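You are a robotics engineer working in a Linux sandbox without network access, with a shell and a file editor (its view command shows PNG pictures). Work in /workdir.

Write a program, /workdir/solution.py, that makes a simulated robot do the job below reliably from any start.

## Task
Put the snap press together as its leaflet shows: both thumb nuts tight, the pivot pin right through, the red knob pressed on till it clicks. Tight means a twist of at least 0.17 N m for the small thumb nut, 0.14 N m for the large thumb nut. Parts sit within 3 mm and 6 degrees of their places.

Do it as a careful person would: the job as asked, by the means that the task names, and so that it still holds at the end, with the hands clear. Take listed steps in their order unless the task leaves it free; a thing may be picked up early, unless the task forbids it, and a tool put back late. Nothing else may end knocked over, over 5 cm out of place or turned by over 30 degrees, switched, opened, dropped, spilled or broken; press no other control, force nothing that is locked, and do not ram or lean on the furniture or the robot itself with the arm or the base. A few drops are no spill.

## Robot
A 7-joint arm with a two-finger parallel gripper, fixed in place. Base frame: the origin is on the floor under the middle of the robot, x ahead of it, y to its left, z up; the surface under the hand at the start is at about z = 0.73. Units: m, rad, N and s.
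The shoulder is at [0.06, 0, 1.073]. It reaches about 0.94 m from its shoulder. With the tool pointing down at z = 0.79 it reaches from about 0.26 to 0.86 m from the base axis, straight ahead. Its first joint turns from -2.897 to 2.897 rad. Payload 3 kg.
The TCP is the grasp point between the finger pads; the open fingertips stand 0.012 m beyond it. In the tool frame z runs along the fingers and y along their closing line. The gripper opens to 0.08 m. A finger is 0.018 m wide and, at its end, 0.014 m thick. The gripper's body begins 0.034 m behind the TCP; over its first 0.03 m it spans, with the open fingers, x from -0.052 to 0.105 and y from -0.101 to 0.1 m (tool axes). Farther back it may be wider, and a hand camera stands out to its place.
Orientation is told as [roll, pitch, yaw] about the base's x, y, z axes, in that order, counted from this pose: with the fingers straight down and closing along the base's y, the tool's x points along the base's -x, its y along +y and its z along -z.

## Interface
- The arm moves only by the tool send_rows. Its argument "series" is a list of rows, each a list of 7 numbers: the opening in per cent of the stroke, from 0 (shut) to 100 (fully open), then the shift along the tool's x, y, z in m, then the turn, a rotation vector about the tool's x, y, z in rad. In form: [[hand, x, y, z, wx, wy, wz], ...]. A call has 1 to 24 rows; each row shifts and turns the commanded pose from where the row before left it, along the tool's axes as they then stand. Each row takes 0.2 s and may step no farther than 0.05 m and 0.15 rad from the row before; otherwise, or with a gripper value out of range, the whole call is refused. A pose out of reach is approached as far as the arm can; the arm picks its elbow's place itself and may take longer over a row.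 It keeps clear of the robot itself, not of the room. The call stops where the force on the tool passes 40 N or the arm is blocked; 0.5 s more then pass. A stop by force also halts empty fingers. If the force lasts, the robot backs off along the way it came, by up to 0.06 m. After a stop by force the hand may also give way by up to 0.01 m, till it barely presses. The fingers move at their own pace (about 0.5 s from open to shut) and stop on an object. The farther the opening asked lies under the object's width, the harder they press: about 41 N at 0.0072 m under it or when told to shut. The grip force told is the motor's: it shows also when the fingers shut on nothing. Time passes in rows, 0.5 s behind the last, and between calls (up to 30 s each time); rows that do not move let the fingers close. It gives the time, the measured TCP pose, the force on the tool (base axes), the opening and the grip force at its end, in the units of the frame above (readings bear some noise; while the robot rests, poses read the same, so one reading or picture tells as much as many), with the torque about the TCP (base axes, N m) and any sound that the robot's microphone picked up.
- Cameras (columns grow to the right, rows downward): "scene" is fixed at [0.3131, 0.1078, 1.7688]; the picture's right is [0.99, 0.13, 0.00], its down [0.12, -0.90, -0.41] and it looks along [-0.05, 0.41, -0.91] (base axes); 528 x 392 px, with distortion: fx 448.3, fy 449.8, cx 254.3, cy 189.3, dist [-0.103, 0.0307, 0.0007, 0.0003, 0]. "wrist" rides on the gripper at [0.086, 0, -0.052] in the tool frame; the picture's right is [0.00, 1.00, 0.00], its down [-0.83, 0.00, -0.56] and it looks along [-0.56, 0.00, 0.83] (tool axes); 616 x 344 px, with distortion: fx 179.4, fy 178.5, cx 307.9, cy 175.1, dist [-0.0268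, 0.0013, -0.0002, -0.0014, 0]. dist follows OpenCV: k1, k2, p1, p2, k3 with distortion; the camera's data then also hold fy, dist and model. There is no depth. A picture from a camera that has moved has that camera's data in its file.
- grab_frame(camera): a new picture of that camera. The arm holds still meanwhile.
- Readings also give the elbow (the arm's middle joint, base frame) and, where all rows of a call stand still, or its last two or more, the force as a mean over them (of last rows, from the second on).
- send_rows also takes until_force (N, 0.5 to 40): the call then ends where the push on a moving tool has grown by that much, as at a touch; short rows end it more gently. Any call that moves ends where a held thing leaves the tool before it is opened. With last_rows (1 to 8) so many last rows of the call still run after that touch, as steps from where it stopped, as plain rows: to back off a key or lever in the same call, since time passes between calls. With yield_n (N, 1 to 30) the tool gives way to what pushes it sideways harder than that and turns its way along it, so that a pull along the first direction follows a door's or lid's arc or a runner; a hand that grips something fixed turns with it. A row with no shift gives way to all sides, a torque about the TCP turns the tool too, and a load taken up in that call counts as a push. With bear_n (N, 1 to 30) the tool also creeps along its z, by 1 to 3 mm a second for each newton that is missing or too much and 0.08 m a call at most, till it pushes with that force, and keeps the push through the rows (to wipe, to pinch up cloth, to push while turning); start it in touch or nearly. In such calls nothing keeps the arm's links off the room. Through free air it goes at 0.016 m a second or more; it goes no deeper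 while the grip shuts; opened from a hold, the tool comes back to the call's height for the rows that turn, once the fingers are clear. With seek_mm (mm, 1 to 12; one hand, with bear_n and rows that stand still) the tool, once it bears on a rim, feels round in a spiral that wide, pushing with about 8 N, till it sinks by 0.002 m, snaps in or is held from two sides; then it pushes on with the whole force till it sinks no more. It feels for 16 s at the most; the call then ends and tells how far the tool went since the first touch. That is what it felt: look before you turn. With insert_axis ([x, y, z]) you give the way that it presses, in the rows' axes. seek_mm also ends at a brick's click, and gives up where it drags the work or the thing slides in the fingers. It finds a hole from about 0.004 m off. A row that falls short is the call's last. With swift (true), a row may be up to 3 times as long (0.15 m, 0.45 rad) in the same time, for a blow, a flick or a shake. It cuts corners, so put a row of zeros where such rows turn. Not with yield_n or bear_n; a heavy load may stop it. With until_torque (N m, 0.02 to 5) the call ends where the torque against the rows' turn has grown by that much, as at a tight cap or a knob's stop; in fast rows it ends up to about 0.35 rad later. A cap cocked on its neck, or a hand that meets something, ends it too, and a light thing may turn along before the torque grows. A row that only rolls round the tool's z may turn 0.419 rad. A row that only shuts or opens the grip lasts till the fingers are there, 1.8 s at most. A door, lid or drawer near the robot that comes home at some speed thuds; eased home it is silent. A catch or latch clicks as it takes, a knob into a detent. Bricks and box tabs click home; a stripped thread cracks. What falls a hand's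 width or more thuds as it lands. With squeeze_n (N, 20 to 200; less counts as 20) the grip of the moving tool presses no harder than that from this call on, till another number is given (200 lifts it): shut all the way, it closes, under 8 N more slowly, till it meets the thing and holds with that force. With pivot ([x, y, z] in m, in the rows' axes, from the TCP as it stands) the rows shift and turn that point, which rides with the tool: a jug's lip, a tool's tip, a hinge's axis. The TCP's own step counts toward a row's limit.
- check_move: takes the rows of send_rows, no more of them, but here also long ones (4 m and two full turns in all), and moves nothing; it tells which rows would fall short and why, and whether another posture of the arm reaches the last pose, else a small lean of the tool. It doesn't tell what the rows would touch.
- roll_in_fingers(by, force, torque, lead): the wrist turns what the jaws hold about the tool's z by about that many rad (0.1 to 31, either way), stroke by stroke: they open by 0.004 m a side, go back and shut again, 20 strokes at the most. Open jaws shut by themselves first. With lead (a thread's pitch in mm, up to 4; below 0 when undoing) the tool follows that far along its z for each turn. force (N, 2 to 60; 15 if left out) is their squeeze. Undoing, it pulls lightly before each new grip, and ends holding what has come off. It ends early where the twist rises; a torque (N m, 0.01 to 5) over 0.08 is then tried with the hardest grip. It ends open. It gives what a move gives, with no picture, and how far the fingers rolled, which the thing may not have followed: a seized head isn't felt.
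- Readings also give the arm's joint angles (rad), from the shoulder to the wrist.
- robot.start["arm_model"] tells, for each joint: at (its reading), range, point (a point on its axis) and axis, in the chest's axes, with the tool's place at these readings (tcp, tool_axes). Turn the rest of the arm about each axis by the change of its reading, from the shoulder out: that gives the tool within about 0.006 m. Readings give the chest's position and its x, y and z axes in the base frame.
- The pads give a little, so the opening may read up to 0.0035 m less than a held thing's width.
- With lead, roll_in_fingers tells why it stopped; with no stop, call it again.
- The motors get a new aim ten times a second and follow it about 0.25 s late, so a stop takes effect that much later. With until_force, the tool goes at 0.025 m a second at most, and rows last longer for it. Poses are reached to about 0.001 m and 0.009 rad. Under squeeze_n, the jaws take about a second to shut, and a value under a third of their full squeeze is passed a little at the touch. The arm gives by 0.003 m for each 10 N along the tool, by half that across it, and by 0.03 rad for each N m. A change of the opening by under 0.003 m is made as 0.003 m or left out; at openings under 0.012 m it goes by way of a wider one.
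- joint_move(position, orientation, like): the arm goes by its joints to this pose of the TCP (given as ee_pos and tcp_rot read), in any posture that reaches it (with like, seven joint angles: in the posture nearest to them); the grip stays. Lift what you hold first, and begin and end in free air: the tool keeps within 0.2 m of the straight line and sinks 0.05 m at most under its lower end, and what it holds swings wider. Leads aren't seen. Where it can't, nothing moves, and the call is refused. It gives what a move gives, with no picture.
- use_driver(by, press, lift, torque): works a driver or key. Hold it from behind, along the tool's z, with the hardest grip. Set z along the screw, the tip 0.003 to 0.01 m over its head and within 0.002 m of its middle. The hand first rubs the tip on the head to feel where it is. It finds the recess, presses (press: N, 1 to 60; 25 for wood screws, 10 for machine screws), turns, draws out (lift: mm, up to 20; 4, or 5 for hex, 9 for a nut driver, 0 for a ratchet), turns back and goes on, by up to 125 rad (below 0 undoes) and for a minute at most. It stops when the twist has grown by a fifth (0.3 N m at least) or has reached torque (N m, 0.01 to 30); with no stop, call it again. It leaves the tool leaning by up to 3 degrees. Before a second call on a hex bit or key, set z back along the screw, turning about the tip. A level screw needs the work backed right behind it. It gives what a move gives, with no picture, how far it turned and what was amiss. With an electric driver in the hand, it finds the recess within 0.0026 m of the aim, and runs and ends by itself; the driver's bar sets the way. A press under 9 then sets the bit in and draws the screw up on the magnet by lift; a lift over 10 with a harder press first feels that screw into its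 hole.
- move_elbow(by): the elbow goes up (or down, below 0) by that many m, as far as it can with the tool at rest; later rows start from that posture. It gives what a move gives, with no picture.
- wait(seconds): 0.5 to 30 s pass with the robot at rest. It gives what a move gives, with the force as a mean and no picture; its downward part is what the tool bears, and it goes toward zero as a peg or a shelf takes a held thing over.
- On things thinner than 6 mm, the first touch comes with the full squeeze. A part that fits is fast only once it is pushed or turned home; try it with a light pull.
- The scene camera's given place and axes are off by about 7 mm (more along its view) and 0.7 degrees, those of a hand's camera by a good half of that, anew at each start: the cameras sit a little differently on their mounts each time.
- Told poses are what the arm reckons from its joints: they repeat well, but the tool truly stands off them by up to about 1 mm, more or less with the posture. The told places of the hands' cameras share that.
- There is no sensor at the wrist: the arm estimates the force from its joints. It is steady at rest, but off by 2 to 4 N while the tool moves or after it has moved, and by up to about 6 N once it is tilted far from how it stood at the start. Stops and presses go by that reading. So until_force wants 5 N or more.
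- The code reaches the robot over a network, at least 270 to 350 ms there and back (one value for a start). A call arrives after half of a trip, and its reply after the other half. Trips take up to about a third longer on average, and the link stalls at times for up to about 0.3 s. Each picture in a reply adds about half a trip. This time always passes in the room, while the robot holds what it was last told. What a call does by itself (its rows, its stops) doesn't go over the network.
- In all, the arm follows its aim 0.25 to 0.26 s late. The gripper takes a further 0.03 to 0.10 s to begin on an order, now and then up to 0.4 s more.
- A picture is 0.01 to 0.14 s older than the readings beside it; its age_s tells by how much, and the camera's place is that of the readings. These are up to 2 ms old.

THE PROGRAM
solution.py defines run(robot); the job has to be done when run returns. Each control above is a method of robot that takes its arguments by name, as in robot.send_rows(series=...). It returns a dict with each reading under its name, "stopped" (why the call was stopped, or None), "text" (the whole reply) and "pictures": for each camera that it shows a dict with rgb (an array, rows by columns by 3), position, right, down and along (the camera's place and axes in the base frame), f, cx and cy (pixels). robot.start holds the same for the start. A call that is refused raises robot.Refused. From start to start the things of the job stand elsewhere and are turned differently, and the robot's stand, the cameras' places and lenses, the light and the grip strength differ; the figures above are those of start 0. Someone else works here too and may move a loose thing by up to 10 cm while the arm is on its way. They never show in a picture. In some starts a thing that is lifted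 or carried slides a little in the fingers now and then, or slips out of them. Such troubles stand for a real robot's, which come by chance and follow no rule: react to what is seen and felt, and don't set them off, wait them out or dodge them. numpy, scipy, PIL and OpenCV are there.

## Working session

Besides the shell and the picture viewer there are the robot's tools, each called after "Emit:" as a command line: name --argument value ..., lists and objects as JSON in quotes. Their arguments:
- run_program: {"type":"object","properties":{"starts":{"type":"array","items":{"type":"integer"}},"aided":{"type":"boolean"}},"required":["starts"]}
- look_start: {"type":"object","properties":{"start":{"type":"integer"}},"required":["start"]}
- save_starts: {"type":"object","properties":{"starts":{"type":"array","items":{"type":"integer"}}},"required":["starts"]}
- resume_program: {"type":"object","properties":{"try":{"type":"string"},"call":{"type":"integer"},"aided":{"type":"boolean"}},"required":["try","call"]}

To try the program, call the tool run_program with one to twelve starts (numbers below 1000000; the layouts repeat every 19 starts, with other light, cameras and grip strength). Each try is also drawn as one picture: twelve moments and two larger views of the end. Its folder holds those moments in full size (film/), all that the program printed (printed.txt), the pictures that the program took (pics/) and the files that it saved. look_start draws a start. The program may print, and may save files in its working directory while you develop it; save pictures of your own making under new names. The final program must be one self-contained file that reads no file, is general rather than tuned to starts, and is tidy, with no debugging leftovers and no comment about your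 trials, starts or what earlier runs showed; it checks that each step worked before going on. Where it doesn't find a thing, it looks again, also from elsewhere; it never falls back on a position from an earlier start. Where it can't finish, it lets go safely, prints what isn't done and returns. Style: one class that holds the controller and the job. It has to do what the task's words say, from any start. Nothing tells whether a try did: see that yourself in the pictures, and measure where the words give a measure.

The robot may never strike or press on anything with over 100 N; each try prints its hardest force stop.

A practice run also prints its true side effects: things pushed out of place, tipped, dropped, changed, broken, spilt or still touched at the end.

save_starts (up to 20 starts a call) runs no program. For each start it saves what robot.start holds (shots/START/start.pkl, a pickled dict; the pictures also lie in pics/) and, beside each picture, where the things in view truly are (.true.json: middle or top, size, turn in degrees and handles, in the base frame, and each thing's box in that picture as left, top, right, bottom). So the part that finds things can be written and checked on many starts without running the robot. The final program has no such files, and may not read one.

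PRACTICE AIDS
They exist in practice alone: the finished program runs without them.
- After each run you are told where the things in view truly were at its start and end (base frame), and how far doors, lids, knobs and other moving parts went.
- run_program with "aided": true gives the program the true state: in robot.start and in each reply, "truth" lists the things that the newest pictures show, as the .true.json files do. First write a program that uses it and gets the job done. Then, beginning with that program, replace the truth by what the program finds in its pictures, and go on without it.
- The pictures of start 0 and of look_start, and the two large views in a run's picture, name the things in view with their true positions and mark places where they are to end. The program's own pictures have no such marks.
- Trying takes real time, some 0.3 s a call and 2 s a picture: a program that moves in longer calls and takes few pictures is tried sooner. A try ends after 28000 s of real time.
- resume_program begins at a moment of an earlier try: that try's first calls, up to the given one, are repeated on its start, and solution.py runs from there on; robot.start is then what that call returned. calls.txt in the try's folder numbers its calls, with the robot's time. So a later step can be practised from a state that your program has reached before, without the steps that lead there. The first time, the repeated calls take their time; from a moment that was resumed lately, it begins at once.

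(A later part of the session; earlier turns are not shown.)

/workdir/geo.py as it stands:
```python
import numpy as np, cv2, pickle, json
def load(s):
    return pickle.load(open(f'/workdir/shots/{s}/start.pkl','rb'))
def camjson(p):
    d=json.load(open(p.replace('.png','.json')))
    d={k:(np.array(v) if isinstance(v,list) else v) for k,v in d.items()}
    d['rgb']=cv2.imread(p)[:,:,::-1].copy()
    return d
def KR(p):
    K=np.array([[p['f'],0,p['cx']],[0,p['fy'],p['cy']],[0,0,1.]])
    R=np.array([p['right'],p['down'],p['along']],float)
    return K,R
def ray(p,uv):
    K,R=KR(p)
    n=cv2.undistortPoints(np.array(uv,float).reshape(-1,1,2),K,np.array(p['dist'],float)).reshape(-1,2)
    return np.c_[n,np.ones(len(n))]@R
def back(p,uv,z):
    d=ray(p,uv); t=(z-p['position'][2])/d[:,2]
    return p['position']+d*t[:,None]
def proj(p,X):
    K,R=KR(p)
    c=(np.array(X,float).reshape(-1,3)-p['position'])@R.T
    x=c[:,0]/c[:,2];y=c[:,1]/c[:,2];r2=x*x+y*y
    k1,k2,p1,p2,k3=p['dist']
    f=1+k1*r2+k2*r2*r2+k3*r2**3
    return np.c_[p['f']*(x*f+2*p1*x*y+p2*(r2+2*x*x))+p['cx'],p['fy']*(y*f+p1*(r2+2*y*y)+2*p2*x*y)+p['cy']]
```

View /workdir/v/a.png

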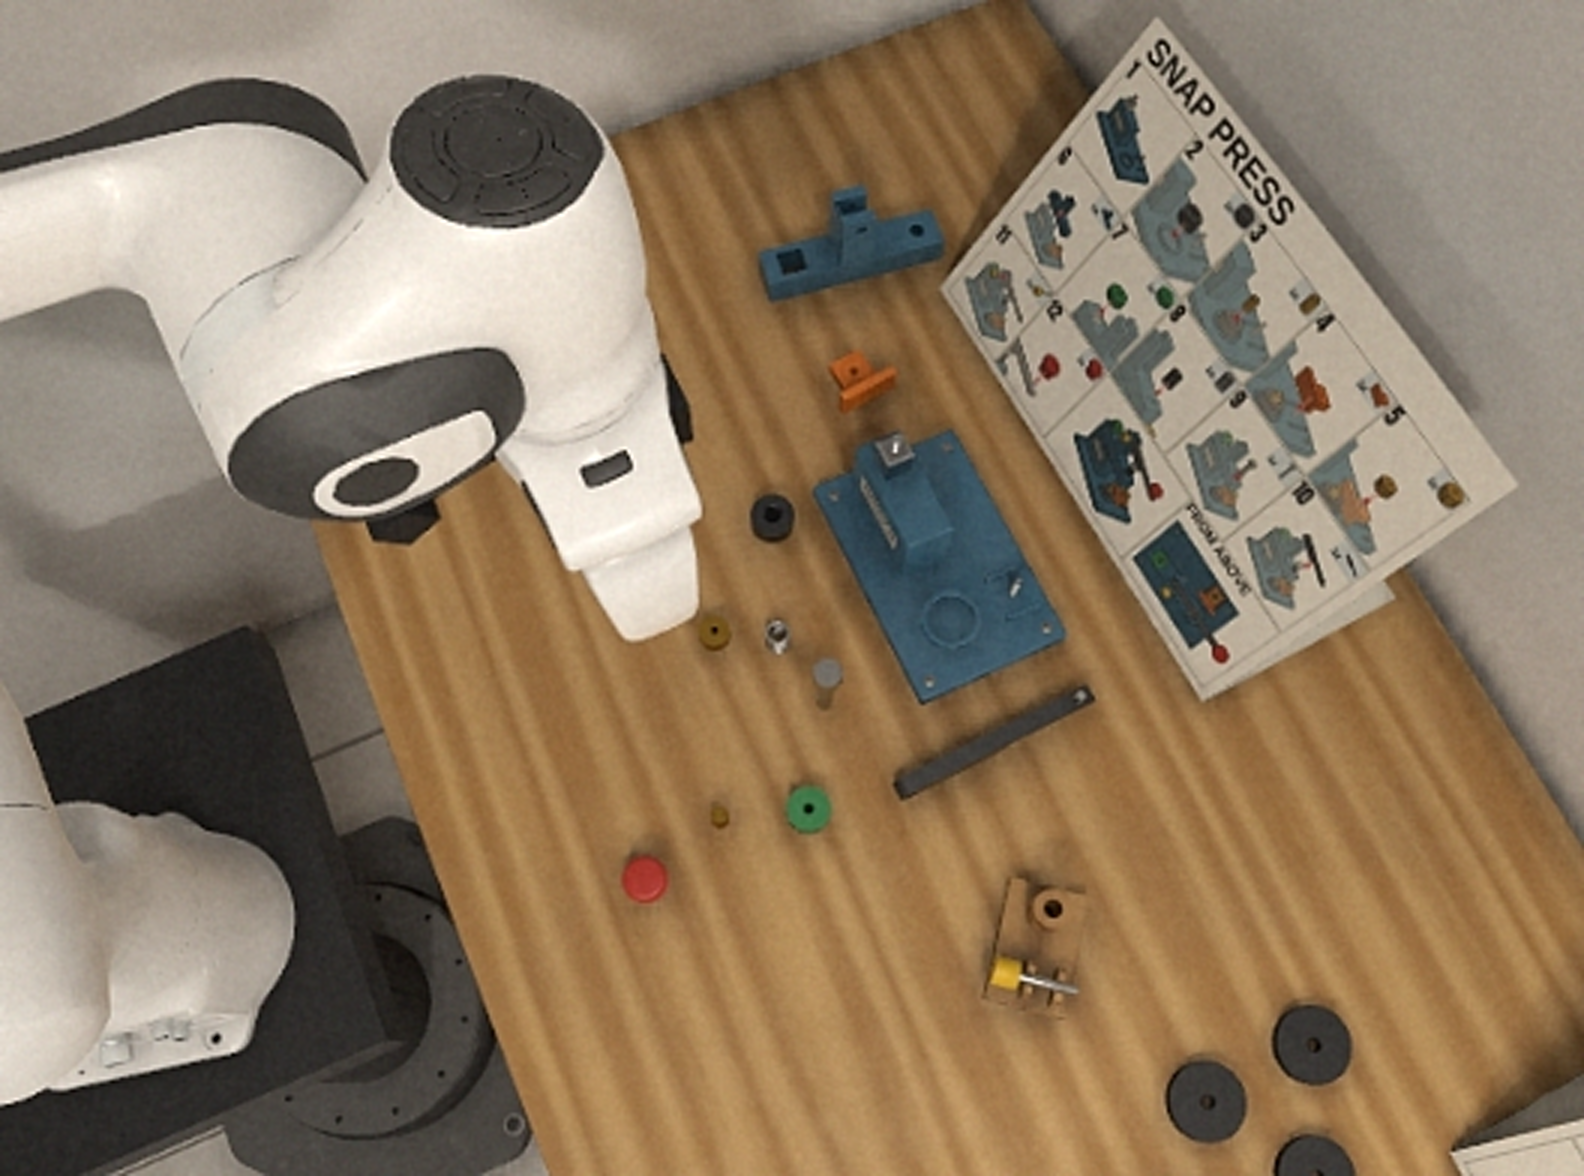

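```bash
cd /workdir; python3 - <<'E'
from geo import *
from scipy.optimize import least_squares
d=load(9);p=d['pictures']['scene']
uv=(np.array([[942,288],[1203,700],[1518,484],[1157,17]])+0.5)/3-0.5
def corners(q):
    x,y,yaw,t,w,h=q
    u=np.array([np.cos(yaw),np.sin(yaw),0]);n=np.array([-u[1],u[0],0]);v=n*np.cos(t)+np.array([0,0,np.sin(t)])
    o=np.array([x,y,0.732])
    return np.array([o,o+u*w,o+u*w+v*h,o+v*h])
r=least_squares(lambda q:(proj(p,corners(q))-uv).ravel(),[0.826,0.263,-1.57,1.0,0.42,0.3])
print(r.x,r.fun,corners(r.x))
E
```

```text
[ 0.82001967  0.25504245 -1.53017532  1.06077558  0.41527678  0.29834076] [-0.202214    0.13653516  0.17446501 -0.13231305 -0.14283608  0.12518088
  0.16735846 -0.13902126] [[ 0.82001967  0.25504245  0.732     ]
 [ 0.83688399 -0.15989176  0.732     ]
 [ 0.98241242 -0.15397699  0.99237224]
 [ 0.9655481   0.26095721  0.99237224]]
```

```bash
cd /workdir; cat > ex.py <<'E'
import numpy as np, time
from scipy.spatial.transform import Rotation as Rot
R0=np.diag([-1.,1,-1])
def Rof(rpy): return Rot.from_euler('xyz',rpy).as_matrix()@R0
def rpyof(R): return Rot.from_matrix(R@R0).as_euler('xyz')
def Rz(a): return Rot.from_rotvec([0,0,a]).as_matrix()
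def Ry(a): return Rot.from_rotvec([0,a,0]).as_matrix()
def Rx(a): return Rot.from_rotvec([a,0,0]).as_matrix()
class Ex:
    def __init__(s,robot):
        s.r=robot; s.last=robot.start; s.hand=100; s.sync()
    def sync(s):
        s.p=np.array(s.last['ee_pos'],float); s.R=Rof(s.last['tcp_rot'])
    def rows(s,p,R,step=0.045,turn=0.14):
        p=np.array(p,float)
        rv=Rot.from_matrix(s.R.T@R).as_rotvec()
        n=max(1,int(np.ceil(max(np.linalg.norm(p-s.p)/step,np.linalg.norm(rv)/turn))))
        out=[];Rc=s.R
        for i in range(n):
            out.append([s.hand,*(Rc.T@(p-s.p)/n),*(rv/n)])
            Rc=Rc@Rot.from_rotvec(rv/n).as_matrix()
        return [[float(v) for v in r] for r in out]
    def go(s,p,R=None,step=0.045,turn=0.14,v=True,**kw):
        if R is None:R=s.R
        rows=s.rows(p,R,step,turn)
        for i in range(0,len(rows),24):
            s.last=s.r.send_rows(series=rows[i:i+24],**kw)
            if s.last['stopped']: break
        s.sync()
        if v: print('go',np.round(p,4),'err',np.round((s.p-p)*1000,1),'rot',np.round(Rot.from_matrix(s.R@R.T).as_rotvec(),4),'F',s.last['contact_force'],'t',s.last['time_s'],s.last['stopped'],list(s.last.get('pictures',{})))
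        return s.last
    def pic(s,c='wrist'):
        return s.r.grab_frame(camera=c)['pictures'][c]
E
cat > solution.py <<'E'
import sys; sys.path.insert(0,'/workdir')
from ex import *
def run(robot):
    e=Ex(robot)
    print(dir(robot))
    o=np.array([0.82,0.255,0.732]);yaw=-1.530;t=1.0608
    u=np.array([np.cos(yaw),np.sin(yaw),0]);n=np.array([-u[1],u[0],0]);v=n*np.cos(t)+np.array([0,0,np.sin(t)])
    N=np.cross(u,v)
    r=e.go([0.55,0.05,1.05],Rz(1.6)@R0); print(r['text']); print(r.keys())
    e.go([0.55,0.05,1.05],Rz(3.14)@R0)
    R=np.array([v,np.cross(-N,v),-N]).T
    e.go([0.65,0.05,1.05],R)
    for j,b in enumerate((0.215,0.13,0.05)):
        for a in (0.045,0.125,0.21,0.29,0.37)[::(1 if j%2==0 else -1)]:
            bb=max(b-0.05,0.05)
            r=e.go(o+u*a+v*bb+N*0.03,R)
            e.pic()
    print(r['text'])
E
```

```text
(no output)
```

Emit:
run_program --starts '[9]'

```text
start 9: the program ran to its end; ended at 40 s after 33 calls; force stops 3, the hardest at 40 N; side effects: none; picture: runs/003_start9/film.png
truly, at the start (base frame, m): die holder middle [0.584, 0.124, 0.74], turned -28.0 degrees; lower die middle [0.447, -0.081, 0.741], turned -179.0 degrees; hem guide middle [0.704, 0.213, 0.743], turned 6.0 degrees; press head middle [0.75, 0.322, 0.774], turned -8.0 degrees; return spring middle [0.546, 0.029, 0.743], turned -118.0 degrees; press ram middle [0.558, -0.031, 0.772], turned -149.0 degrees; press lever middle [0.661, -0.116, 0.745], turned 2.0 degrees; pivot pin middle [0.603, -0.284, 0.76], turned -129.0 degrees; small thumb nut middle [0.502, 0.053, 0.739], turned -176.0 degrees; large thumb nut middle [0.51, -0.104, 0.739], turned 160.0 degrees; palm knob middle [0.378, -0.101, 0.743], turned -39.0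 degrees
truly, at the end (base frame, m): die holder middle [0.584, 0.124, 0.74], turned -28.0 degrees; press head middle [0.75, 0.322, 0.774], turned -8.0 degrees; return spring middle [0.546, 0.029, 0.743], turned -118.0 degrees; press lever middle [0.661, -0.116, 0.745], turned 2.0 degrees; pivot pin middle [0.603, -0.284, 0.76], turned -129.0 degrees; small thumb nut middle [0.502, 0.053, 0.739], turned -176.0 degrees; snap press leaflet middle [0.915, 0.058, 0.863], turned -88.0 degrees; tool stand middle [0.62, -0.264, 0.753], turned -129.0 degrees
o [ 0.8447 -0.0342  0.8165] err [-0.5 -0.7 -0.8] rot [-0.0012 -0.0053  0.0032] F [-3.5, 1.8, -1.6] t 24.8 None []
go [0.8414 0.0457 0.8165] err [-0.1 -1.6 -0.1] rot [0.0018 0.0039 0.0013] F [-2.4, 1.5, -1.8] t 27.4 None []
go [0.838  0.1306 0.8165] err [ 1.  -1.8  1. ] rot [-0.0001  0.0018 -0.0002] F [-3.3, 2.8, -0.6] t 29.4 stopped in row 2: the arm was blocked; the commanded pose is now the measured one []
go [0.8347 0.2106 0.8165] err [  3.5 -55.7   2.1] rot [-0.001  -0.0002 -0.0009] F [-3.1, 2.8, -2.9] t 31.1 stopped in row 2: the force on the tool passed its limit at 40 N (the readings are from after the stop); the commanded pose is now the measured one []
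go [0.8201 0.21   0.7903] err [ 17.8 -52.9  27.3] rot [ 0.     -0.0002 -0.0002] F [-3.8, 3.1, 0.9] t 32.7 stopped in row 2: the arm was blocked; the commanded pose is now the measured one []
go [0.8233 0.13   0.7903] err [10.  21.4 26. ] rot [ 0.0028 -0.0111  0.0002] F [-1.2, 2.0, -3.2] t 34.4 stopped in row 1: the arm was blocked (forearm on something outside); the commanded pose is now the measured one []
go [0.8268 0.0451 0.7903] err [ 6.4 97.4 26.4] rot [ 0.0054 -0.014   0.0066] F [-4.1, 5.4, -4.8] t 36.3 stopped in row 2: the arm was blocked; the commanded pose is now the measured one []
go [ 0.8301 -0.0348  0.7903] err [  2.7 160.9  25.5] rot [ 0.0054 -0.014   0.0066] F [-2.9, 2.0, -1.5] t 37.9 stopped in row 2: the force on the tool passed its limit at 40 N (the readings are from after the stop); the commanded pose is now the measured one []
go [ 0.8333 -0.1148  0.7903] err [ -1.7 241.4  26.4] rot [ 0.0049 -0.014   0.0057] F [-2.9, 0.0, -2.3] t 39.5 stopped in row 2: the force on the tool passed its limit at 40 N (the readings are from after the stop); the commanded pose is now the measured one []
time_s: 39.5
ee_pos: [0.8316, 0.1266, 0.8167]
tcp_rot: [-0.009, 1.075, -3.103]
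contact_force: [-2.9, 0.0, -2.3]
torque: [-0.21, -0.37, 0.0]
width: 0.0799
finger_force: 0.1
joint angles: [2.424, -1.438, -2.028, 1.55, -2.745, 0.635, -1.466]
elbow: [0.3481, -0.154, 1.0779]
joints allow a turn about the tool's z of: [3.84, -2.793]
the wrist leant on something, up to 5 N
chest position: [0.0001, 0.0002, 1.0732]
chest axes: [[1.0, 0.0, 0.0], [0.0, 1.0, 0.0], [0.0, 0.0, 1.0]]
hardest press of base, trunk or arm so far: 36 N
stops so far: 7, the hardest at 40 N
stopped in row 2: the force on the tool passed its limit at 40 N (the readings are from after the stop); the commanded pose is now the measured one
```

```bash
cd /workdir; ls runs/003_start9 runs/003_start9/pics; head -c 2500 runs/003_start9/printed.txt; cat runs/003_start9/calls.txt | cut -c1-200 | head -20
```

```text
runs/003_start9:
calls.txt
film
film.png
pics
printed.txt
solution.py

runs/003_start9/pics:
000_scene.json
000_scene.png
000_wrist.json
000_wrist.png
007_wrist.json
007_wrist.png
009_wrist.json
009_wrist.png
011_wrist.json
011_wrist.png
014_wrist.json
014_wrist.png
016_wrist.json
016_wrist.png
018_wrist.json
018_wrist.png
021_wrist.json
021_wrist.png
023_wrist.json
023_wrist.png
025_wrist.json
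025_wrist.png
028_wrist.json
028_wrist.png
030_wrist.json
030_wrist.png
032_wrist.json
032_wrist.png
035_wrist.json
035_wrist.png
037_wrist.json
037_wrist.png
039_wrist.json
039_wrist.png
['Refused', '__class__', '__delattr__', '__dict__', '__dir__', '__doc__', '__eq__', '__firstlineno__', '__format__', '__ge__', '__getattr__', '__getattribute__', '__getstate__', '__gt__', '__hash__', '__init__', '__init_subclass__', '__le__', '__lt__', '__module__', '__ne__', '__new__', '__reduce__', '__reduce_ex__', '__repr__', '__setattr__', '__sizeof__', '__static_attributes__', '__str__', '__subclasshook__', '__weakref__', '_answer', '_n', 'start']
go [0.55 0.05 1.05] err [0.  0.4 0.9] rot [-0.0001  0.002   0.004 ] F [-0.6, 0.4, -1.0] t 3.1 None []
time_s: 3.1
ee_pos: [0.55, 0.0504, 1.0509]
tcp_rot: [0.002, 0.0, 1.604]
contact_force: [-0.6, 0.4, -1.0]
torque: [-0.24, -0.18, 0.11]
width: 0.0799
finger_force: 0.1
joint angles: [0.312, -0.143, -0.204, 2.285, -0.033, 1.0, -1.477]
elbow: [0.099, -0.0051, 1.3969]
joints allow a turn about the tool's z of: [3.491, -2.094]
chest position: [0.0001, 0.0002, 1.0732]
chest axes: [[1.0, 0.0, 0.0], [0.0, 1.0, 0.0], [0.0, 0.0, 1.0]]
dict_keys(['stopped', 'text', 'time_s', 'ee_pos', 'tcp_rot', 'contact_force', 'torque', 'width', 'finger_force', 'joint angles', 'elbow', "joints allow a turn about the tool's z of", 'chest position', 'chest axes', 'pictures'])
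go [0.55 0.05 1.05] err [0.1 0.  0.3] rot [-0.    -0.002 -0.002] F [0.6, 0.5, 0.4] t 6.3 None []
go [0.65 0.05 1.05] err [-0.5  0.1 -1.6] rot [-0.0015  0.0017 -0.0018] F [-2.1, 0.1, -2.0] t 10.7 None []
go [0.8762 0.2123 0.8906] err [ 0.2 -1.4  1.3] rot [-0.0023 -0.0023 -0.0036] F [-2.4, 1.3, -1.1] t 13.1 None []
go [0.8794 0.1323 0.8906] err [0.4 1.  0.3] rot [0.0023 0.0029 0.0042] F [-2.6, 1.1, -1.8] t 15.0 None []
go [0.8829 0.0474 0.8906] err [ 0.2 -0.2 -0.4] rot [0.0009 0.0028 0.0005] F [-2.5, 2.0, -1.6] t 16.9 None []
go [ 0.8861 -0.0325  0.8906] err [-0.   0.5 -0. ] rot [ 0.0017 -0.0051  0.0004] F [-3.3, 2.0, -2.2] t 19.4 None []
go [ 0.8894 -0.1125  0.8906] err [-0.3  0.8  0.5] rot [ 0.0016 -0.0041 -0.0016] F [-3.4, 1.3, -1.3] t 21.2 None []
go [ 0.848  -0.1142  0.8165] err [0.2 0.1 1.3] rot [-0.0037  0.0066 -0.0033] F [-3.6, 2.0, -0.4] t 23.1 None []
go [ 0.8447 -0.0342  0.8165] err [-0.5 -0.7 -0.8] rot [-0.0012 -0.0053  0.0032] F [-3.5, 1.8, -1.6] t 24.8 None []
go [0.8414 0.0457 0.8165] err [-0.1 -1.6 -0.1] rot [0.0018 0.0039 0.0013] F [-2.4, 1.5, -1.8] t 27.4 None []
go [0.838  0.1306 0.8165] err [ 1.  -1.8  1. ] rot [-0.0001  0.0018 -0.0002] F [-3.3, 2.8, -0.6] t 29.4 stopped in row 2: the arm was blocked; the commanded pose is now the measured one []
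1 3.1 s send_rows
2 6.3 s send_rows
3 10.7 s send_rows
4 13.1 s send_rows
5 13.4 s grab_frame
6 15.0 s send_rows
7 15.3 s grab_frame
8 16.9 s send_rows
9 17.3 s grab_frame
10 19.4 s send_rows
11 19.6 s grab_frame
12 21.2 s send_rows
13 21.6 s grab_frame
14 23.1 s send_rows
15 23.4 s grab_frame
16 24.8 s send_rows
17 25.1 s grab_frame
18 27.4 s send_rows
19 27.7 s grab_frame
20 29.4 s send_rows
```

View /workdir/runs/003_start9/film.png

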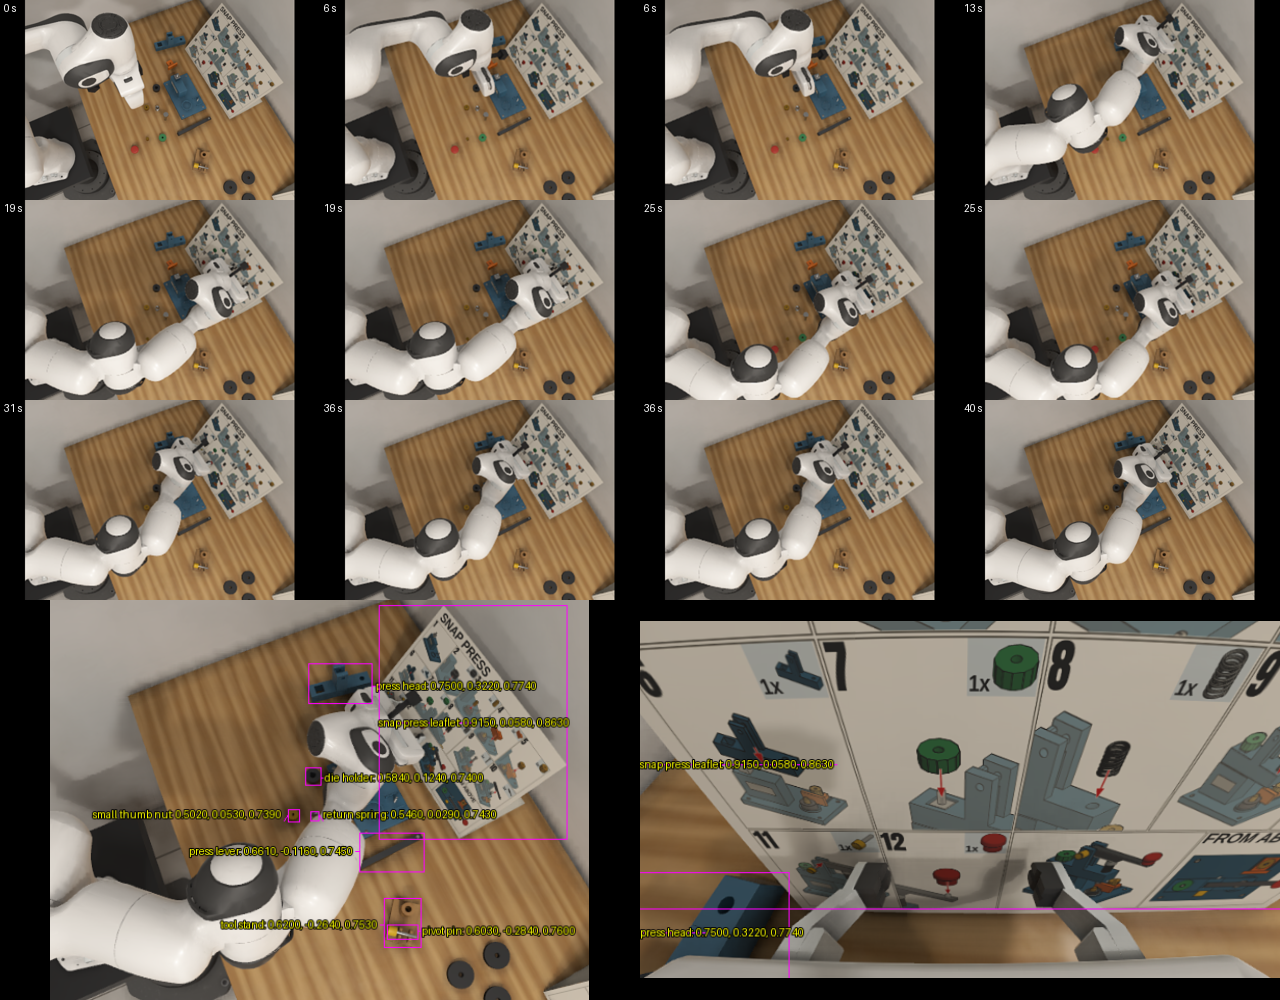

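```bash
cd /workdir; cat > rect.py <<'E'
from geo import *
import glob,sys
o=np.array([0.82,0.255,0.732]);yaw=-1.530;t=1.0608
u=np.array([np.cos(yaw),np.sin(yaw),0]);n=np.array([-u[1],u[0],0]);v=n*np.cos(t)+np.array([0,0,np.sin(t)])
N=np.cross(u,v)
def rect(p,a,b,w=0.11,h=0.11,s=4500):
    A,B=np.meshgrid(a+(np.arange(int(w*s))/s-w/2),b-(np.arange(int(h*s))/s-h/2))
    X=o+A[...,None]*u+B[...,None]*v
    uv=proj(p,X.reshape(-1,3)).reshape(*A.shape,2).astype(np.float32)
    im=cv2.remap(p['rgb'],uv[...,0],uv[...,1],cv2.INTER_CUBIC)
    return np.clip(im.astype(float)*1.45,0,255).astype(np.uint8)[:,:,::-1]
if __name__=='__main__':
    fs=sorted(glob.glob('runs/003_start9/pics/*_wrist.png'))[1:]
    P=[camjson(f) for f in fs]
    aa=(0.045,0.125,0.21,0.29,0.37)
    r1=[rect(P[i],aa[i],0.22) for i in range(5)]
    r2=[rect(P[j],aa[i],0.135) for i,j in enumerate((9,8,7,6,5))]
    cv2.imwrite('v/l1.png',np.vstack([np.hstack(r1[:3]),np.hstack(r1[3:]+[r2[0]])]))
    cv2.imwrite('v/l2.png',np.vstack([np.hstack(r2[1:3]),np.hstack(r2[3:])]))
E
python3 rect.py
```

```text
(no output)
```

View /workdir/v/l1.png

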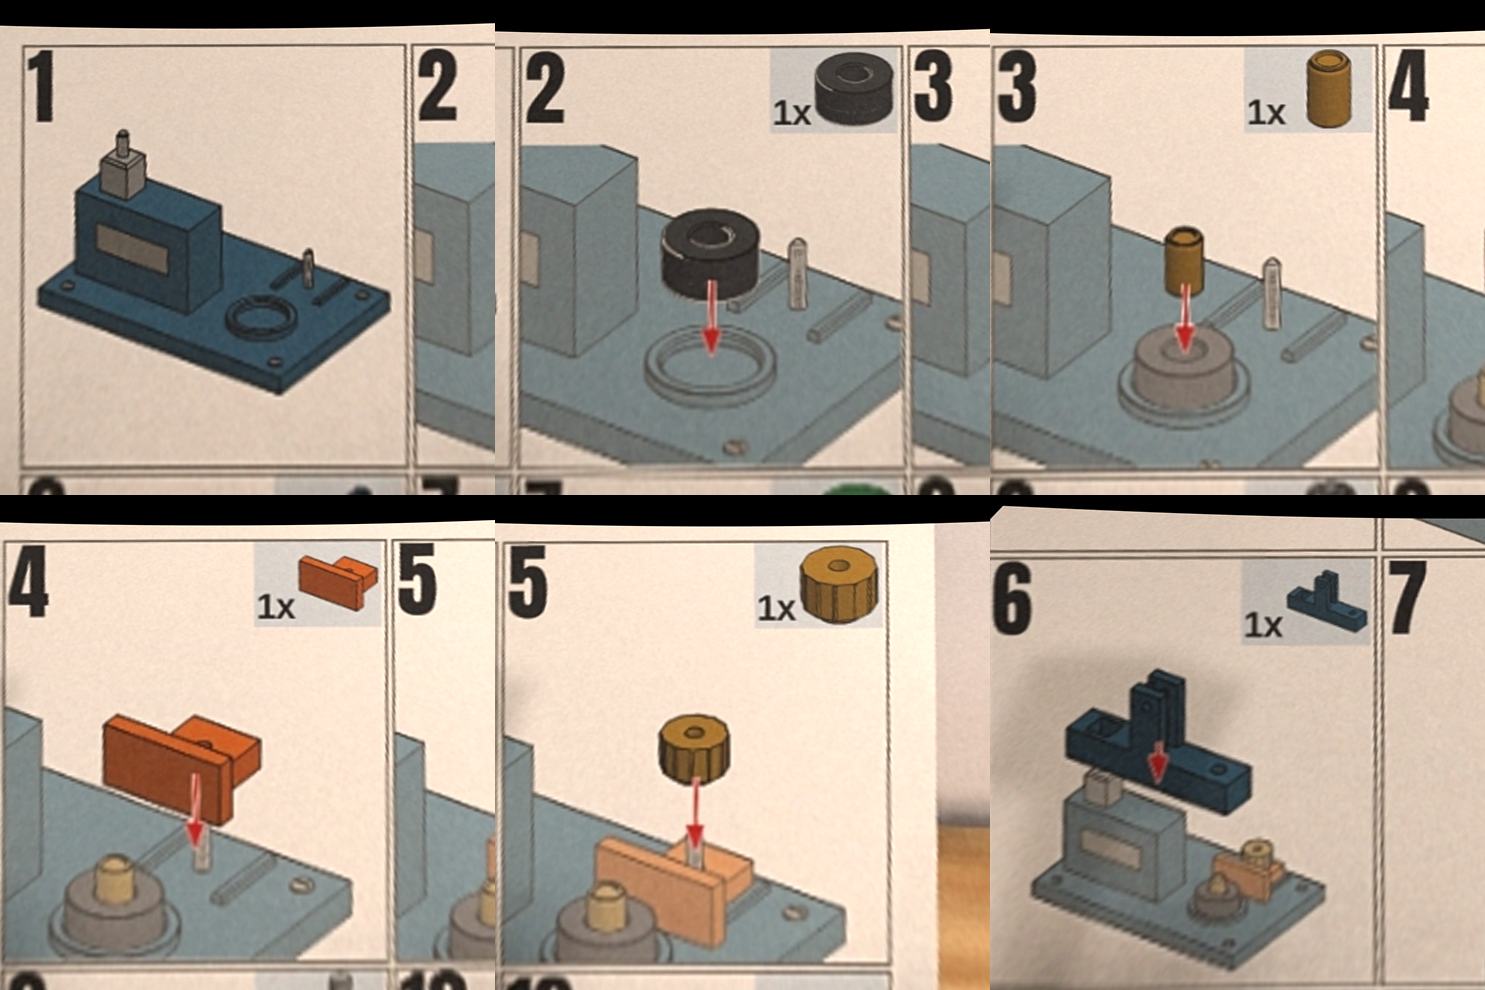

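View /workdir/v/l2.png

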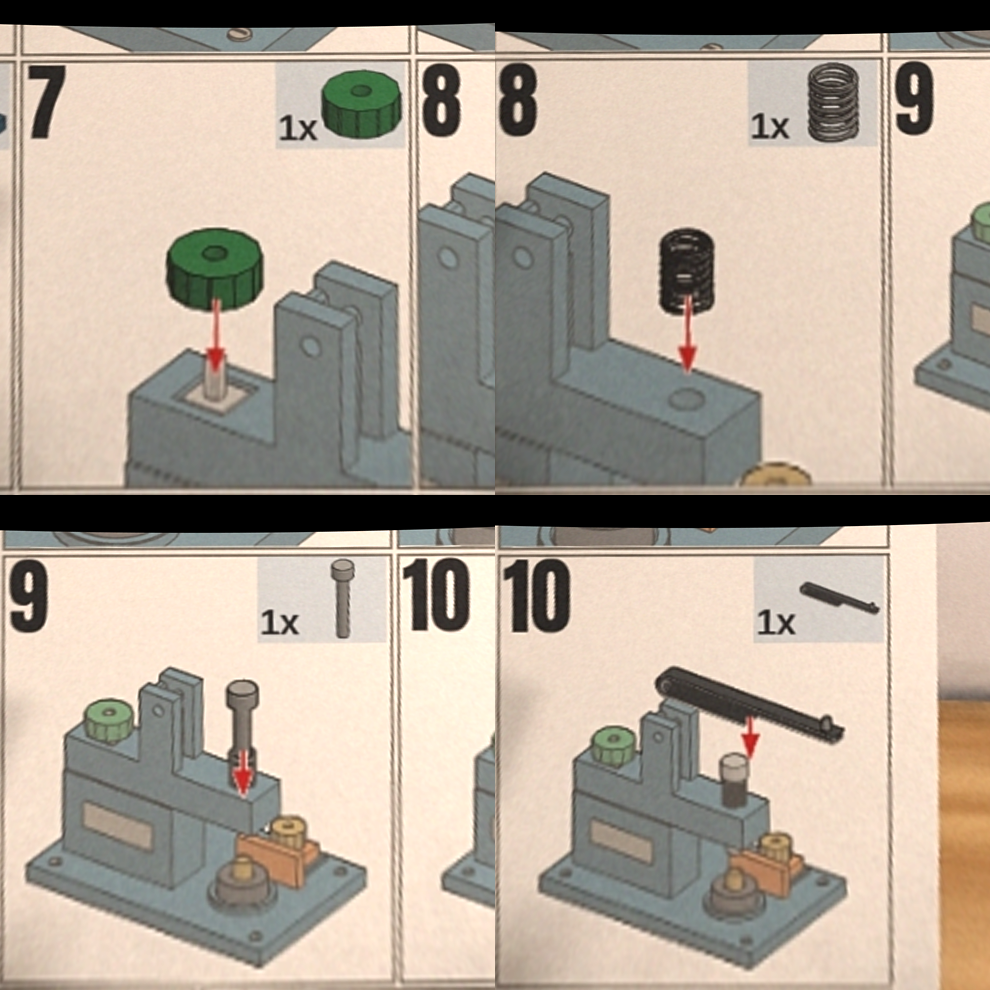

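```bash
cd /workdir; cat > solution.py <<'E'
import sys; sys.path.insert(0,'/workdir')
from ex import *
def run(robot):
    e=Ex(robot)
    print(robot.start['truth'])
    o=np.array([0.82,0.255,0.732]);yaw=-1.530;t=1.0608
    u=np.array([np.cos(yaw),np.sin(yaw),0]);n=np.array([-u[1],u[0],0]);v=n*np.cos(t)+np.array([0,0,np.sin(t)])
    N=np.cross(u,v)
    R=Rz(0.04)@Ry(-0.35)@R0
    e.go([0.7,0.05,1.0],R)
    for a in (0.06,0.125,0.21,0.30):
        q=o+u*a+v*0.105+N*0.025
        e.go(q+[0,0,0.10]+N*0.06,R)
        e.go(q,R)
        e.pic()
        e.go(q+[0,0,0.10]+N*0.06,R)
    # base
    c=np.array([0.70,0.03,0.76])
    for yaw in (0,-1.0,1.0,1.57,-1.57):
        R=Rz(yaw)@R0
        e.go([0.70,0.03,0.95],R); r=robot.grab_frame(camera='wrist')
    print(r['truth'])
E
```

```text
(no output)
```

Emit:
run_program --starts '[9]' --aided true

```text
start 9: the program ran to its end; ended at 41 s after 27 calls; force stops 0; side effects: none; picture: runs/004_start9/film.png
truly, at the start (base frame, m): die holder middle [0.584, 0.124, 0.74], turned -28.0 degrees; lower die middle [0.447, -0.081, 0.741], turned -179.0 degrees; hem guide middle [0.704, 0.213, 0.743], turned 6.0 degrees; press head middle [0.75, 0.322, 0.774], turned -8.0 degrees; return spring middle [0.546, 0.029, 0.743], turned -118.0 degrees; press ram middle [0.558, -0.031, 0.772], turned -149.0 degrees; press lever middle [0.661, -0.116, 0.745], turned 2.0 degrees; pivot pin middle [0.603, -0.284, 0.76], turned -129.0 degrees; small thumb nut middle [0.502, 0.053, 0.739], turned -176.0 degrees; large thumb nut middle [0.51, -0.104, 0.739], turned 160.0 degrees; palm knob middle [0.378, -0.101, 0.743], turned -39.0 degrees
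truly, at the end (base frame, m): die holder middle [0.584, 0.124, 0.74], turned -28.0 degrees; lower die middle [0.447, -0.081, 0.741], turned -179.0 degrees; return spring middle [0.546, 0.029, 0.743], turned -118.0 degrees; press ram middle [0.558, -0.031, 0.772], turned -149.0 degrees; press lever middle [0.661, -0.116, 0.745], turned 2.0 degrees; pivot pin middle [0.603, -0.284, 0.76], turned -129.0 degrees; small thumb nut middle [0.502, 0.053, 0.739], turned -176.0 degrees; large thumb nut middle [0.51, -0.104, 0.739], turned 160.0 degrees; palm knob middle [0.378, -0.101, 0.743], turned -39.0 degrees; snap press leaflet middle [0.915, 0.058, 0.863], turned -88.0 degrees; tool stand middle [0.62, -0.264, 0.753], turned -129.0 degrees
0.9] t 21.2 None []
go [ 0.8093 -0.0457  0.9651] err [-0.5 -0.6 -0.3] rot [ 0.0021 -0.0059 -0.0013] F [-1.4, 1.2, 0.6] t 23.5 None []
go [0.7  0.03 0.95] err [ 0.  -0.1 -0.2] rot [ 0.003 -0.004 -0.003] F [0.0, -0.3, 1.0] t 24.9 None []
go [0.7  0.03 0.95] err [0.2 0.3 0.1] rot [-0.0005  0.0044 -0.002 ] F [0.5, 0.3, -1.1] t 27.9 None []
go [0.7  0.03 0.95] err [0.2 0.6 0.2] rot [-0.0048  0.0055  0.005 ] F [0.4, 0.4, -0.4] t 32.2 None []
go [0.7  0.03 0.95] err [0.1 0.4 0. ] rot [ 0.007 -0.002  0.001] F [-0.1, 1.0, -0.9] t 34.5 None []
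go [0.7  0.03 0.95] err [ 0.3  0.2 -0.1] rot [-0.007 -0.002 -0.004] F [-1.6, 1.2, -0.4] t 40.4 None []
[{'name': 'die holder', 'centre': [0.584, 0.124, 0.74], 'size': [0.036, 0.036, 0.019], 'yaw': -28.0, 'tilt': 0, 'foot_top_z': [0.73, 0.749]}, {'name': 'lower die', 'centre': [0.447, -0.081, 0.741], 'size': [0.014, 0.014, 0.022], 'yaw': -179.0, 'tilt': 0, 'foot_top_z': [0.73, 0.752]}, {'name': 'hem guide', 'centre': [0.704, 0.213, 0.743], 'size': [0.052, 0.042, 0.026], 'yaw': 6.0, 'tilt': 0, 'foot_top_z': [0.73, 0.756]}, {'name': 'press head', 'centre': [0.75, 0.322, 0.774], 'size': [0.158, 0.036, 0.088], 'yaw': -8.0, 'tilt': 0, 'foot_top_z': [0.73, 0.818]}, {'name': 'return spring', 'centre': [0.546, 0.029, 0.743], 'size': [0.02, 0.019, 0.026], 'yaw': -118.0, 'tilt': 0, 'foot_top_z': [0.73, 0.756]}, {'name': 'press ram', 'centre': [0.558, -0.031, 0.772], 'size': [0.022, 0.022, 0.084], 'yaw': -149.0, 'tilt': 0, 'foot_top_z': [0.73, 0.814]}, {'name': 'press lever', 'centre': [0.661, -0.116, 0.745], 'size': [0.17, 0.014, 0.03], 'yaw': 2.0, 'tilt': 0, 'foot_top_z': [0.73, 0.76]}, {'name': 'pivot pin', 'centre': [0.603, -0.284, 0.76], 'size': [0.02, 0.062, 0.02], 'yaw': -129.0, 'tilt': 0, 'foot_top_z': [0.75, 0.77]}, {'name': 'small thumb nut', 'centre': [0.502, 0.053, 0.739], 'size': [0.025, 0.025, 0.018], 'yaw': -176.0, 'tilt': 0, 'foot_top_z': [0.73, 0.748]}, {'name': 'large thumb nut', 'centre': [0.51, -0.104, 0.739], 'size': [0.034, 0.034, 0.018], 'yaw': 160.0, 'tilt': 0, 'foot_top_z': [0.73, 0.748]}, {'name': 'palm knob', 'centre': [0.378, -0.101, 0.743], 'size': [0.034, 0.034, 0.026], 'yaw': -39.0, 'tilt': 0, 'foot_top_z': [0.73, 0.756]}, {'name': 'snap press leaflet', 'centre': [0.915, 0.058, 0.863], 'size': [0.42, 0.193, 0.265], 'yaw': -88.0, 'tilt': 0, 'foot_top_z':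 [0.73, 0.995]}, {'name': 'tool stand', 'centre': [0.62, -0.264, 0.753], 'size': [0.09, 0.06, 0.046], 'yaw': -129.0, 'tilt': 0, 'foot_top_z': [0.73, 0.776]}]
```

```bash
cd /workdir; python3 - <<'E'
from rect import *
fs=sorted(glob.glob('runs/004_start9/pics/*_wrist.png'))[1:]
P=[camjson(f) for f in fs]
r=[rect(P[i],a,0.045,0.125,0.09,6000) for i,a in enumerate((0.06,0.125,0.21,0.30))]
cv2.imwrite('v/l1.png',np.vstack([np.hstack(r[:2]),np.hstack(r[2:])]))
g=[cv2.resize(p['rgb'][:,:,::-1],None,fx=1.3,fy=1.3,interpolation=cv2.INTER_CUBIC) for p in P[4:9]]
g.append(g[0]*0)
cv2.imwrite('v/l2.png',np.vstack([np.hstack(g[i:i+2]) for i in (0,2,4)]))
E
```

```text
(no output)
```

View /workdir/v/l1.png

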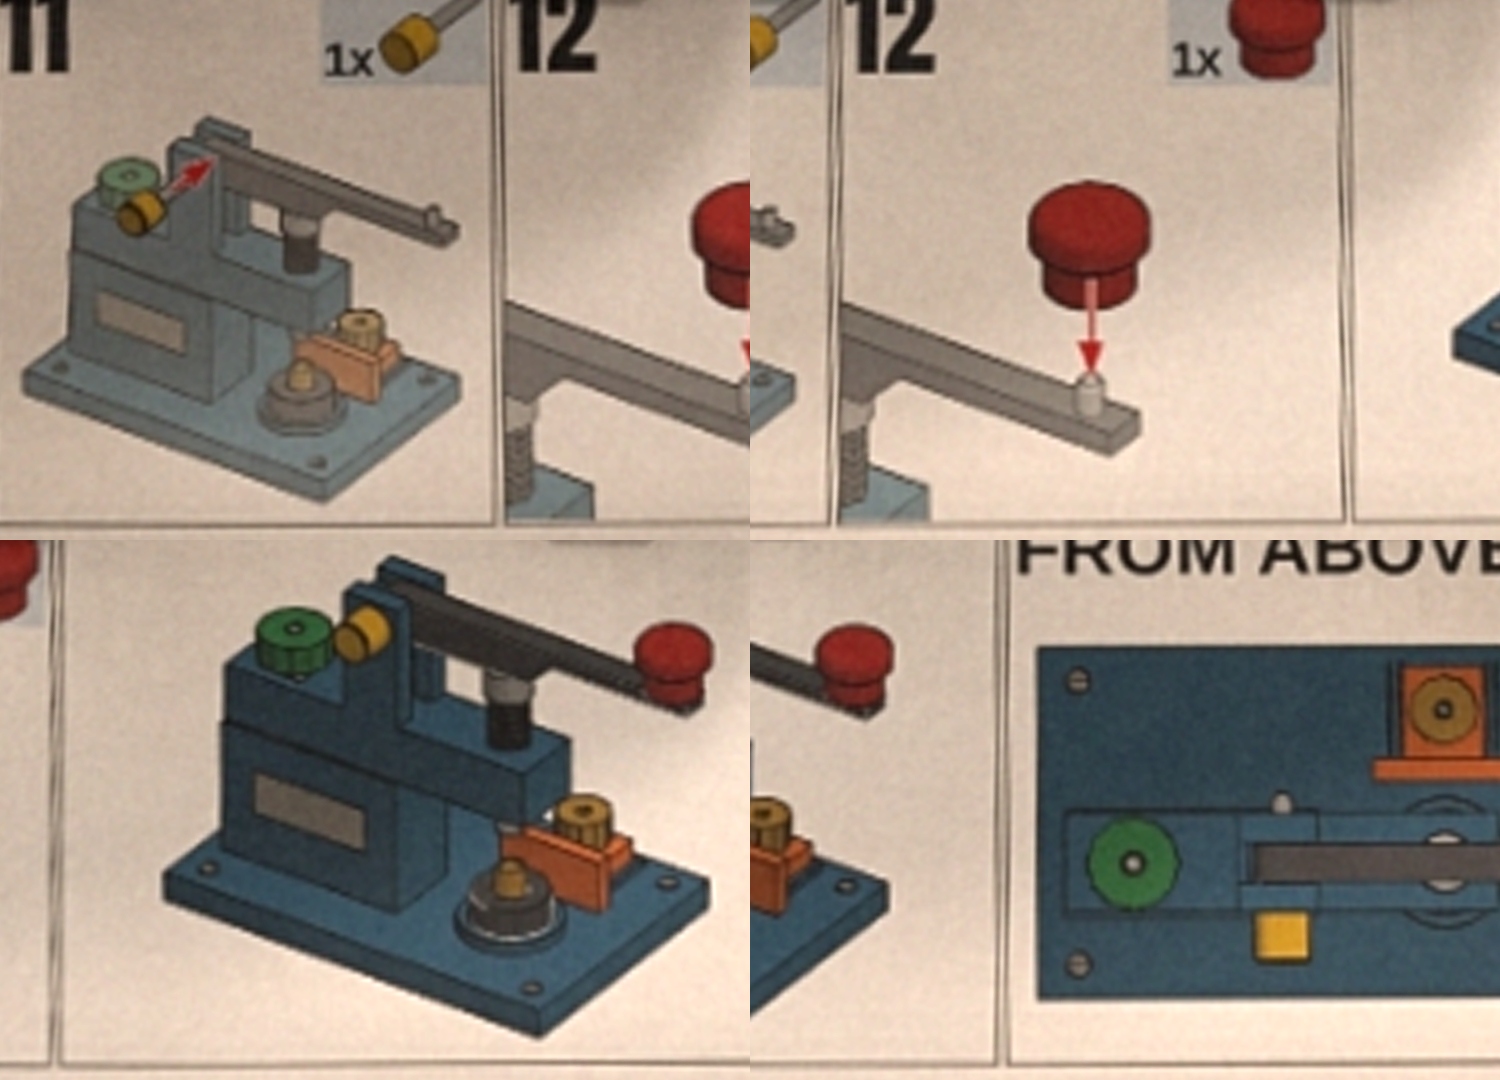

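View /workdir/v/l2.png

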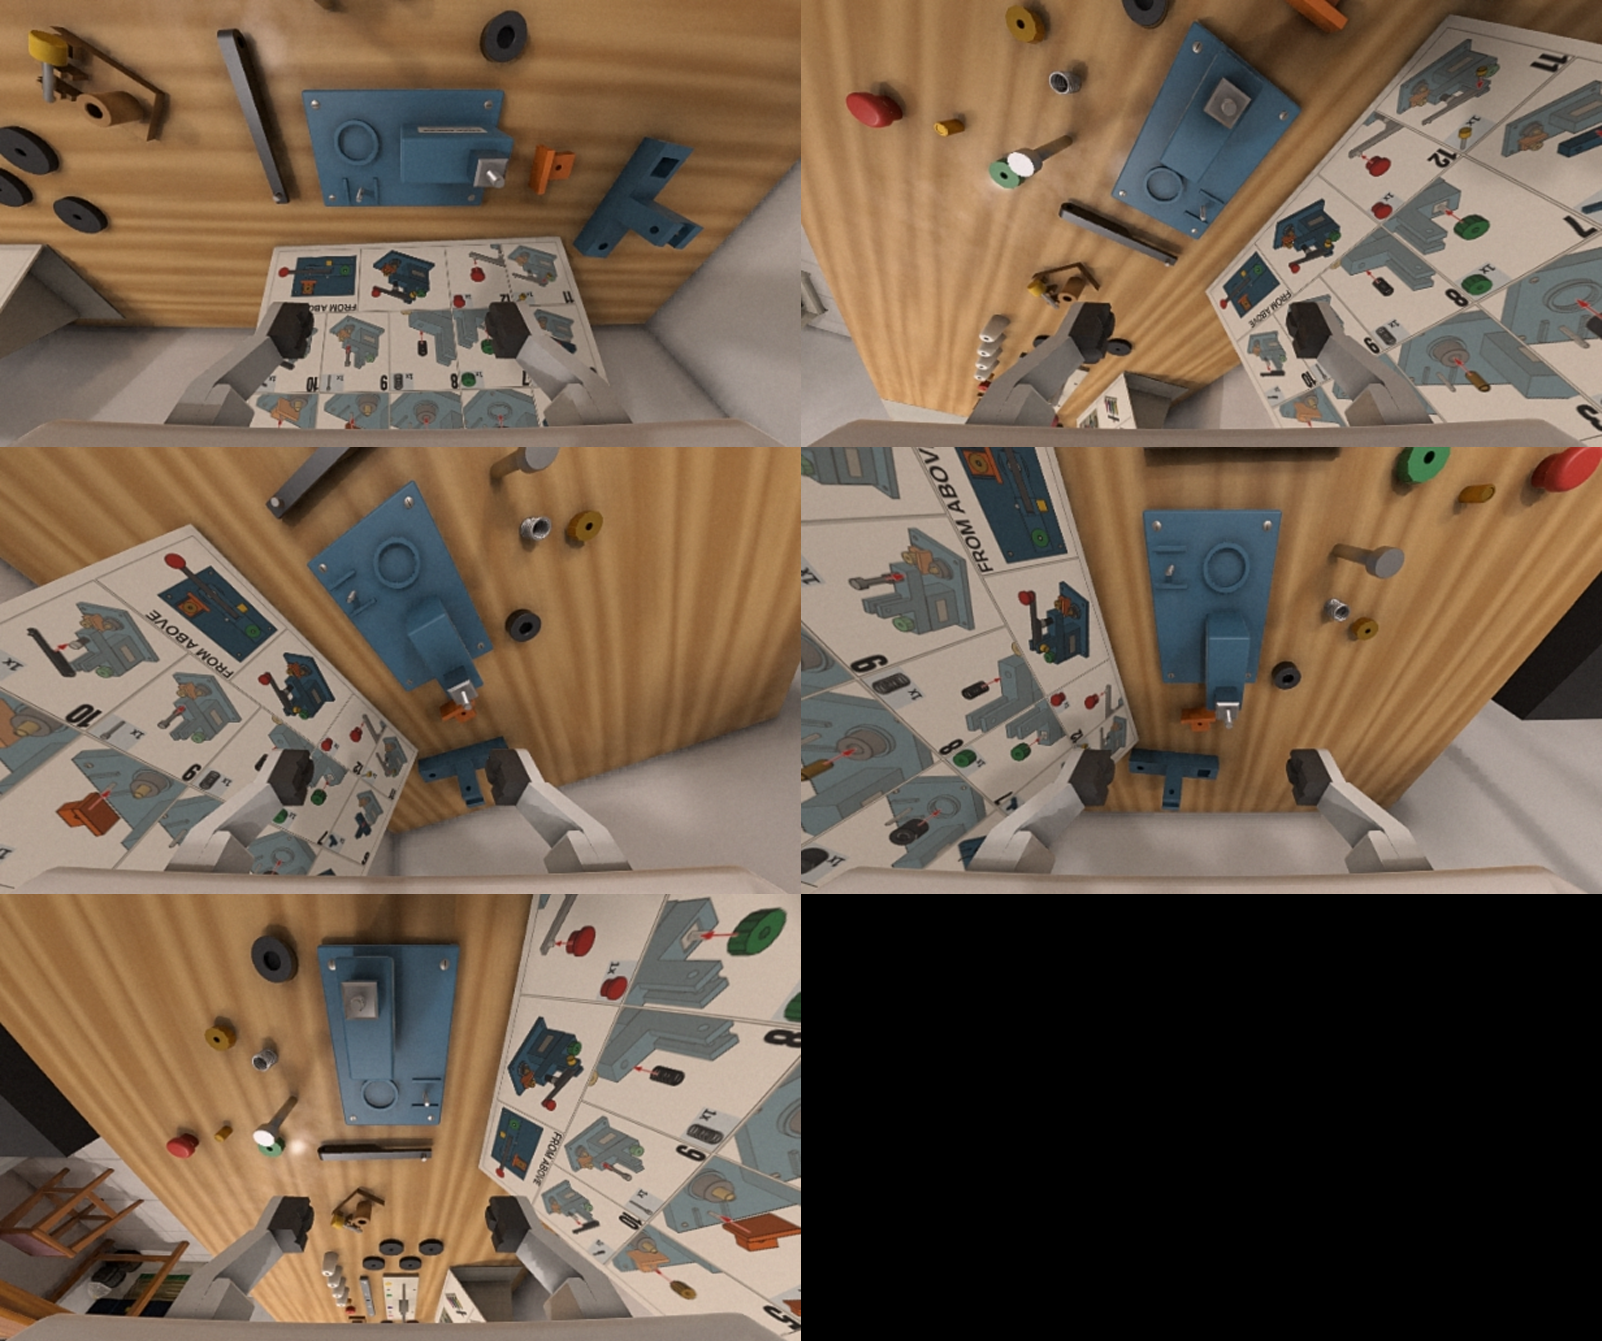

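```bash
cd /workdir; cat > solution.py <<'E'
import sys; sys.path.insert(0,'/workdir')
from ex import *
def run(robot):
    e=Ex(robot)
    def view(p,yaw,pitch=0,name=''):
        R=Rz(yaw)@Ry(pitch)@R0
        if np.linalg.norm(np.array(p[:2])-e.p[:2])>0.001 or Rot.from_matrix(R@e.R.T).magnitude()>0.05:
            e.go([e.p[0],e.p[1],0.90],v=False)
            e.go([p[0],p[1],0.90],R,v=False)
        e.go(p,R); e.pic()
    # base
    view([0.69,-0.02,0.825],0)
    view([0.74,-0.02,0.825],0,-0.3)
    view([0.69,0.08,0.885],0)
    view([0.69,0.03,0.86],1.57)
    view([0.69,-0.03,0.86],-1.57)
    view([0.70,0.04,0.885],-1.57)
    # head
    view([0.74,0.32,0.85],0)
    view([0.73,0.33,0.85],1.4)
    view([0.72,0.30,0.85],-1.6)
    # guide
    view([0.70,0.215,0.84],0.0)
    # small parts
    view([0.447,-0.081,0.775],0)
    view([0.378,-0.101,0.775],0)
    view([0.378,-0.101,0.775],0,-0.4)
    view([0.50,-0.12,0.79],1.0)
    view([0.51,0.06,0.79],-0.4)
    view([0.575,0.124,0.79],0.6)
    view([0.56,-0.03,0.84],0.0)
    # lever
    view([0.66,-0.13,0.785],1.6)
    view([0.66,-0.12,0.785],1.6,-0.35)
    view([0.65,-0.16,0.80],0.0)
    # pin
    view([0.603,-0.284,0.80],0.0)
    view([0.603,-0.284,0.80],0.89)
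    view([0.603,-0.284,0.80],-0.68)
    view([0.603,-0.284,0.80],2.46)
    e.go([0.55,-0.2,1.0],R0)
    for yaw,pitch,roll in ((0,0,0),(0,-1.57,0),(1.57,-1.57,0)):
        R=Ry(pitch)@Rz(yaw)@R0
        e.go([0.55,-0.15,1.3],R); e.pic('scene')
E
```

```text
(no output)
```

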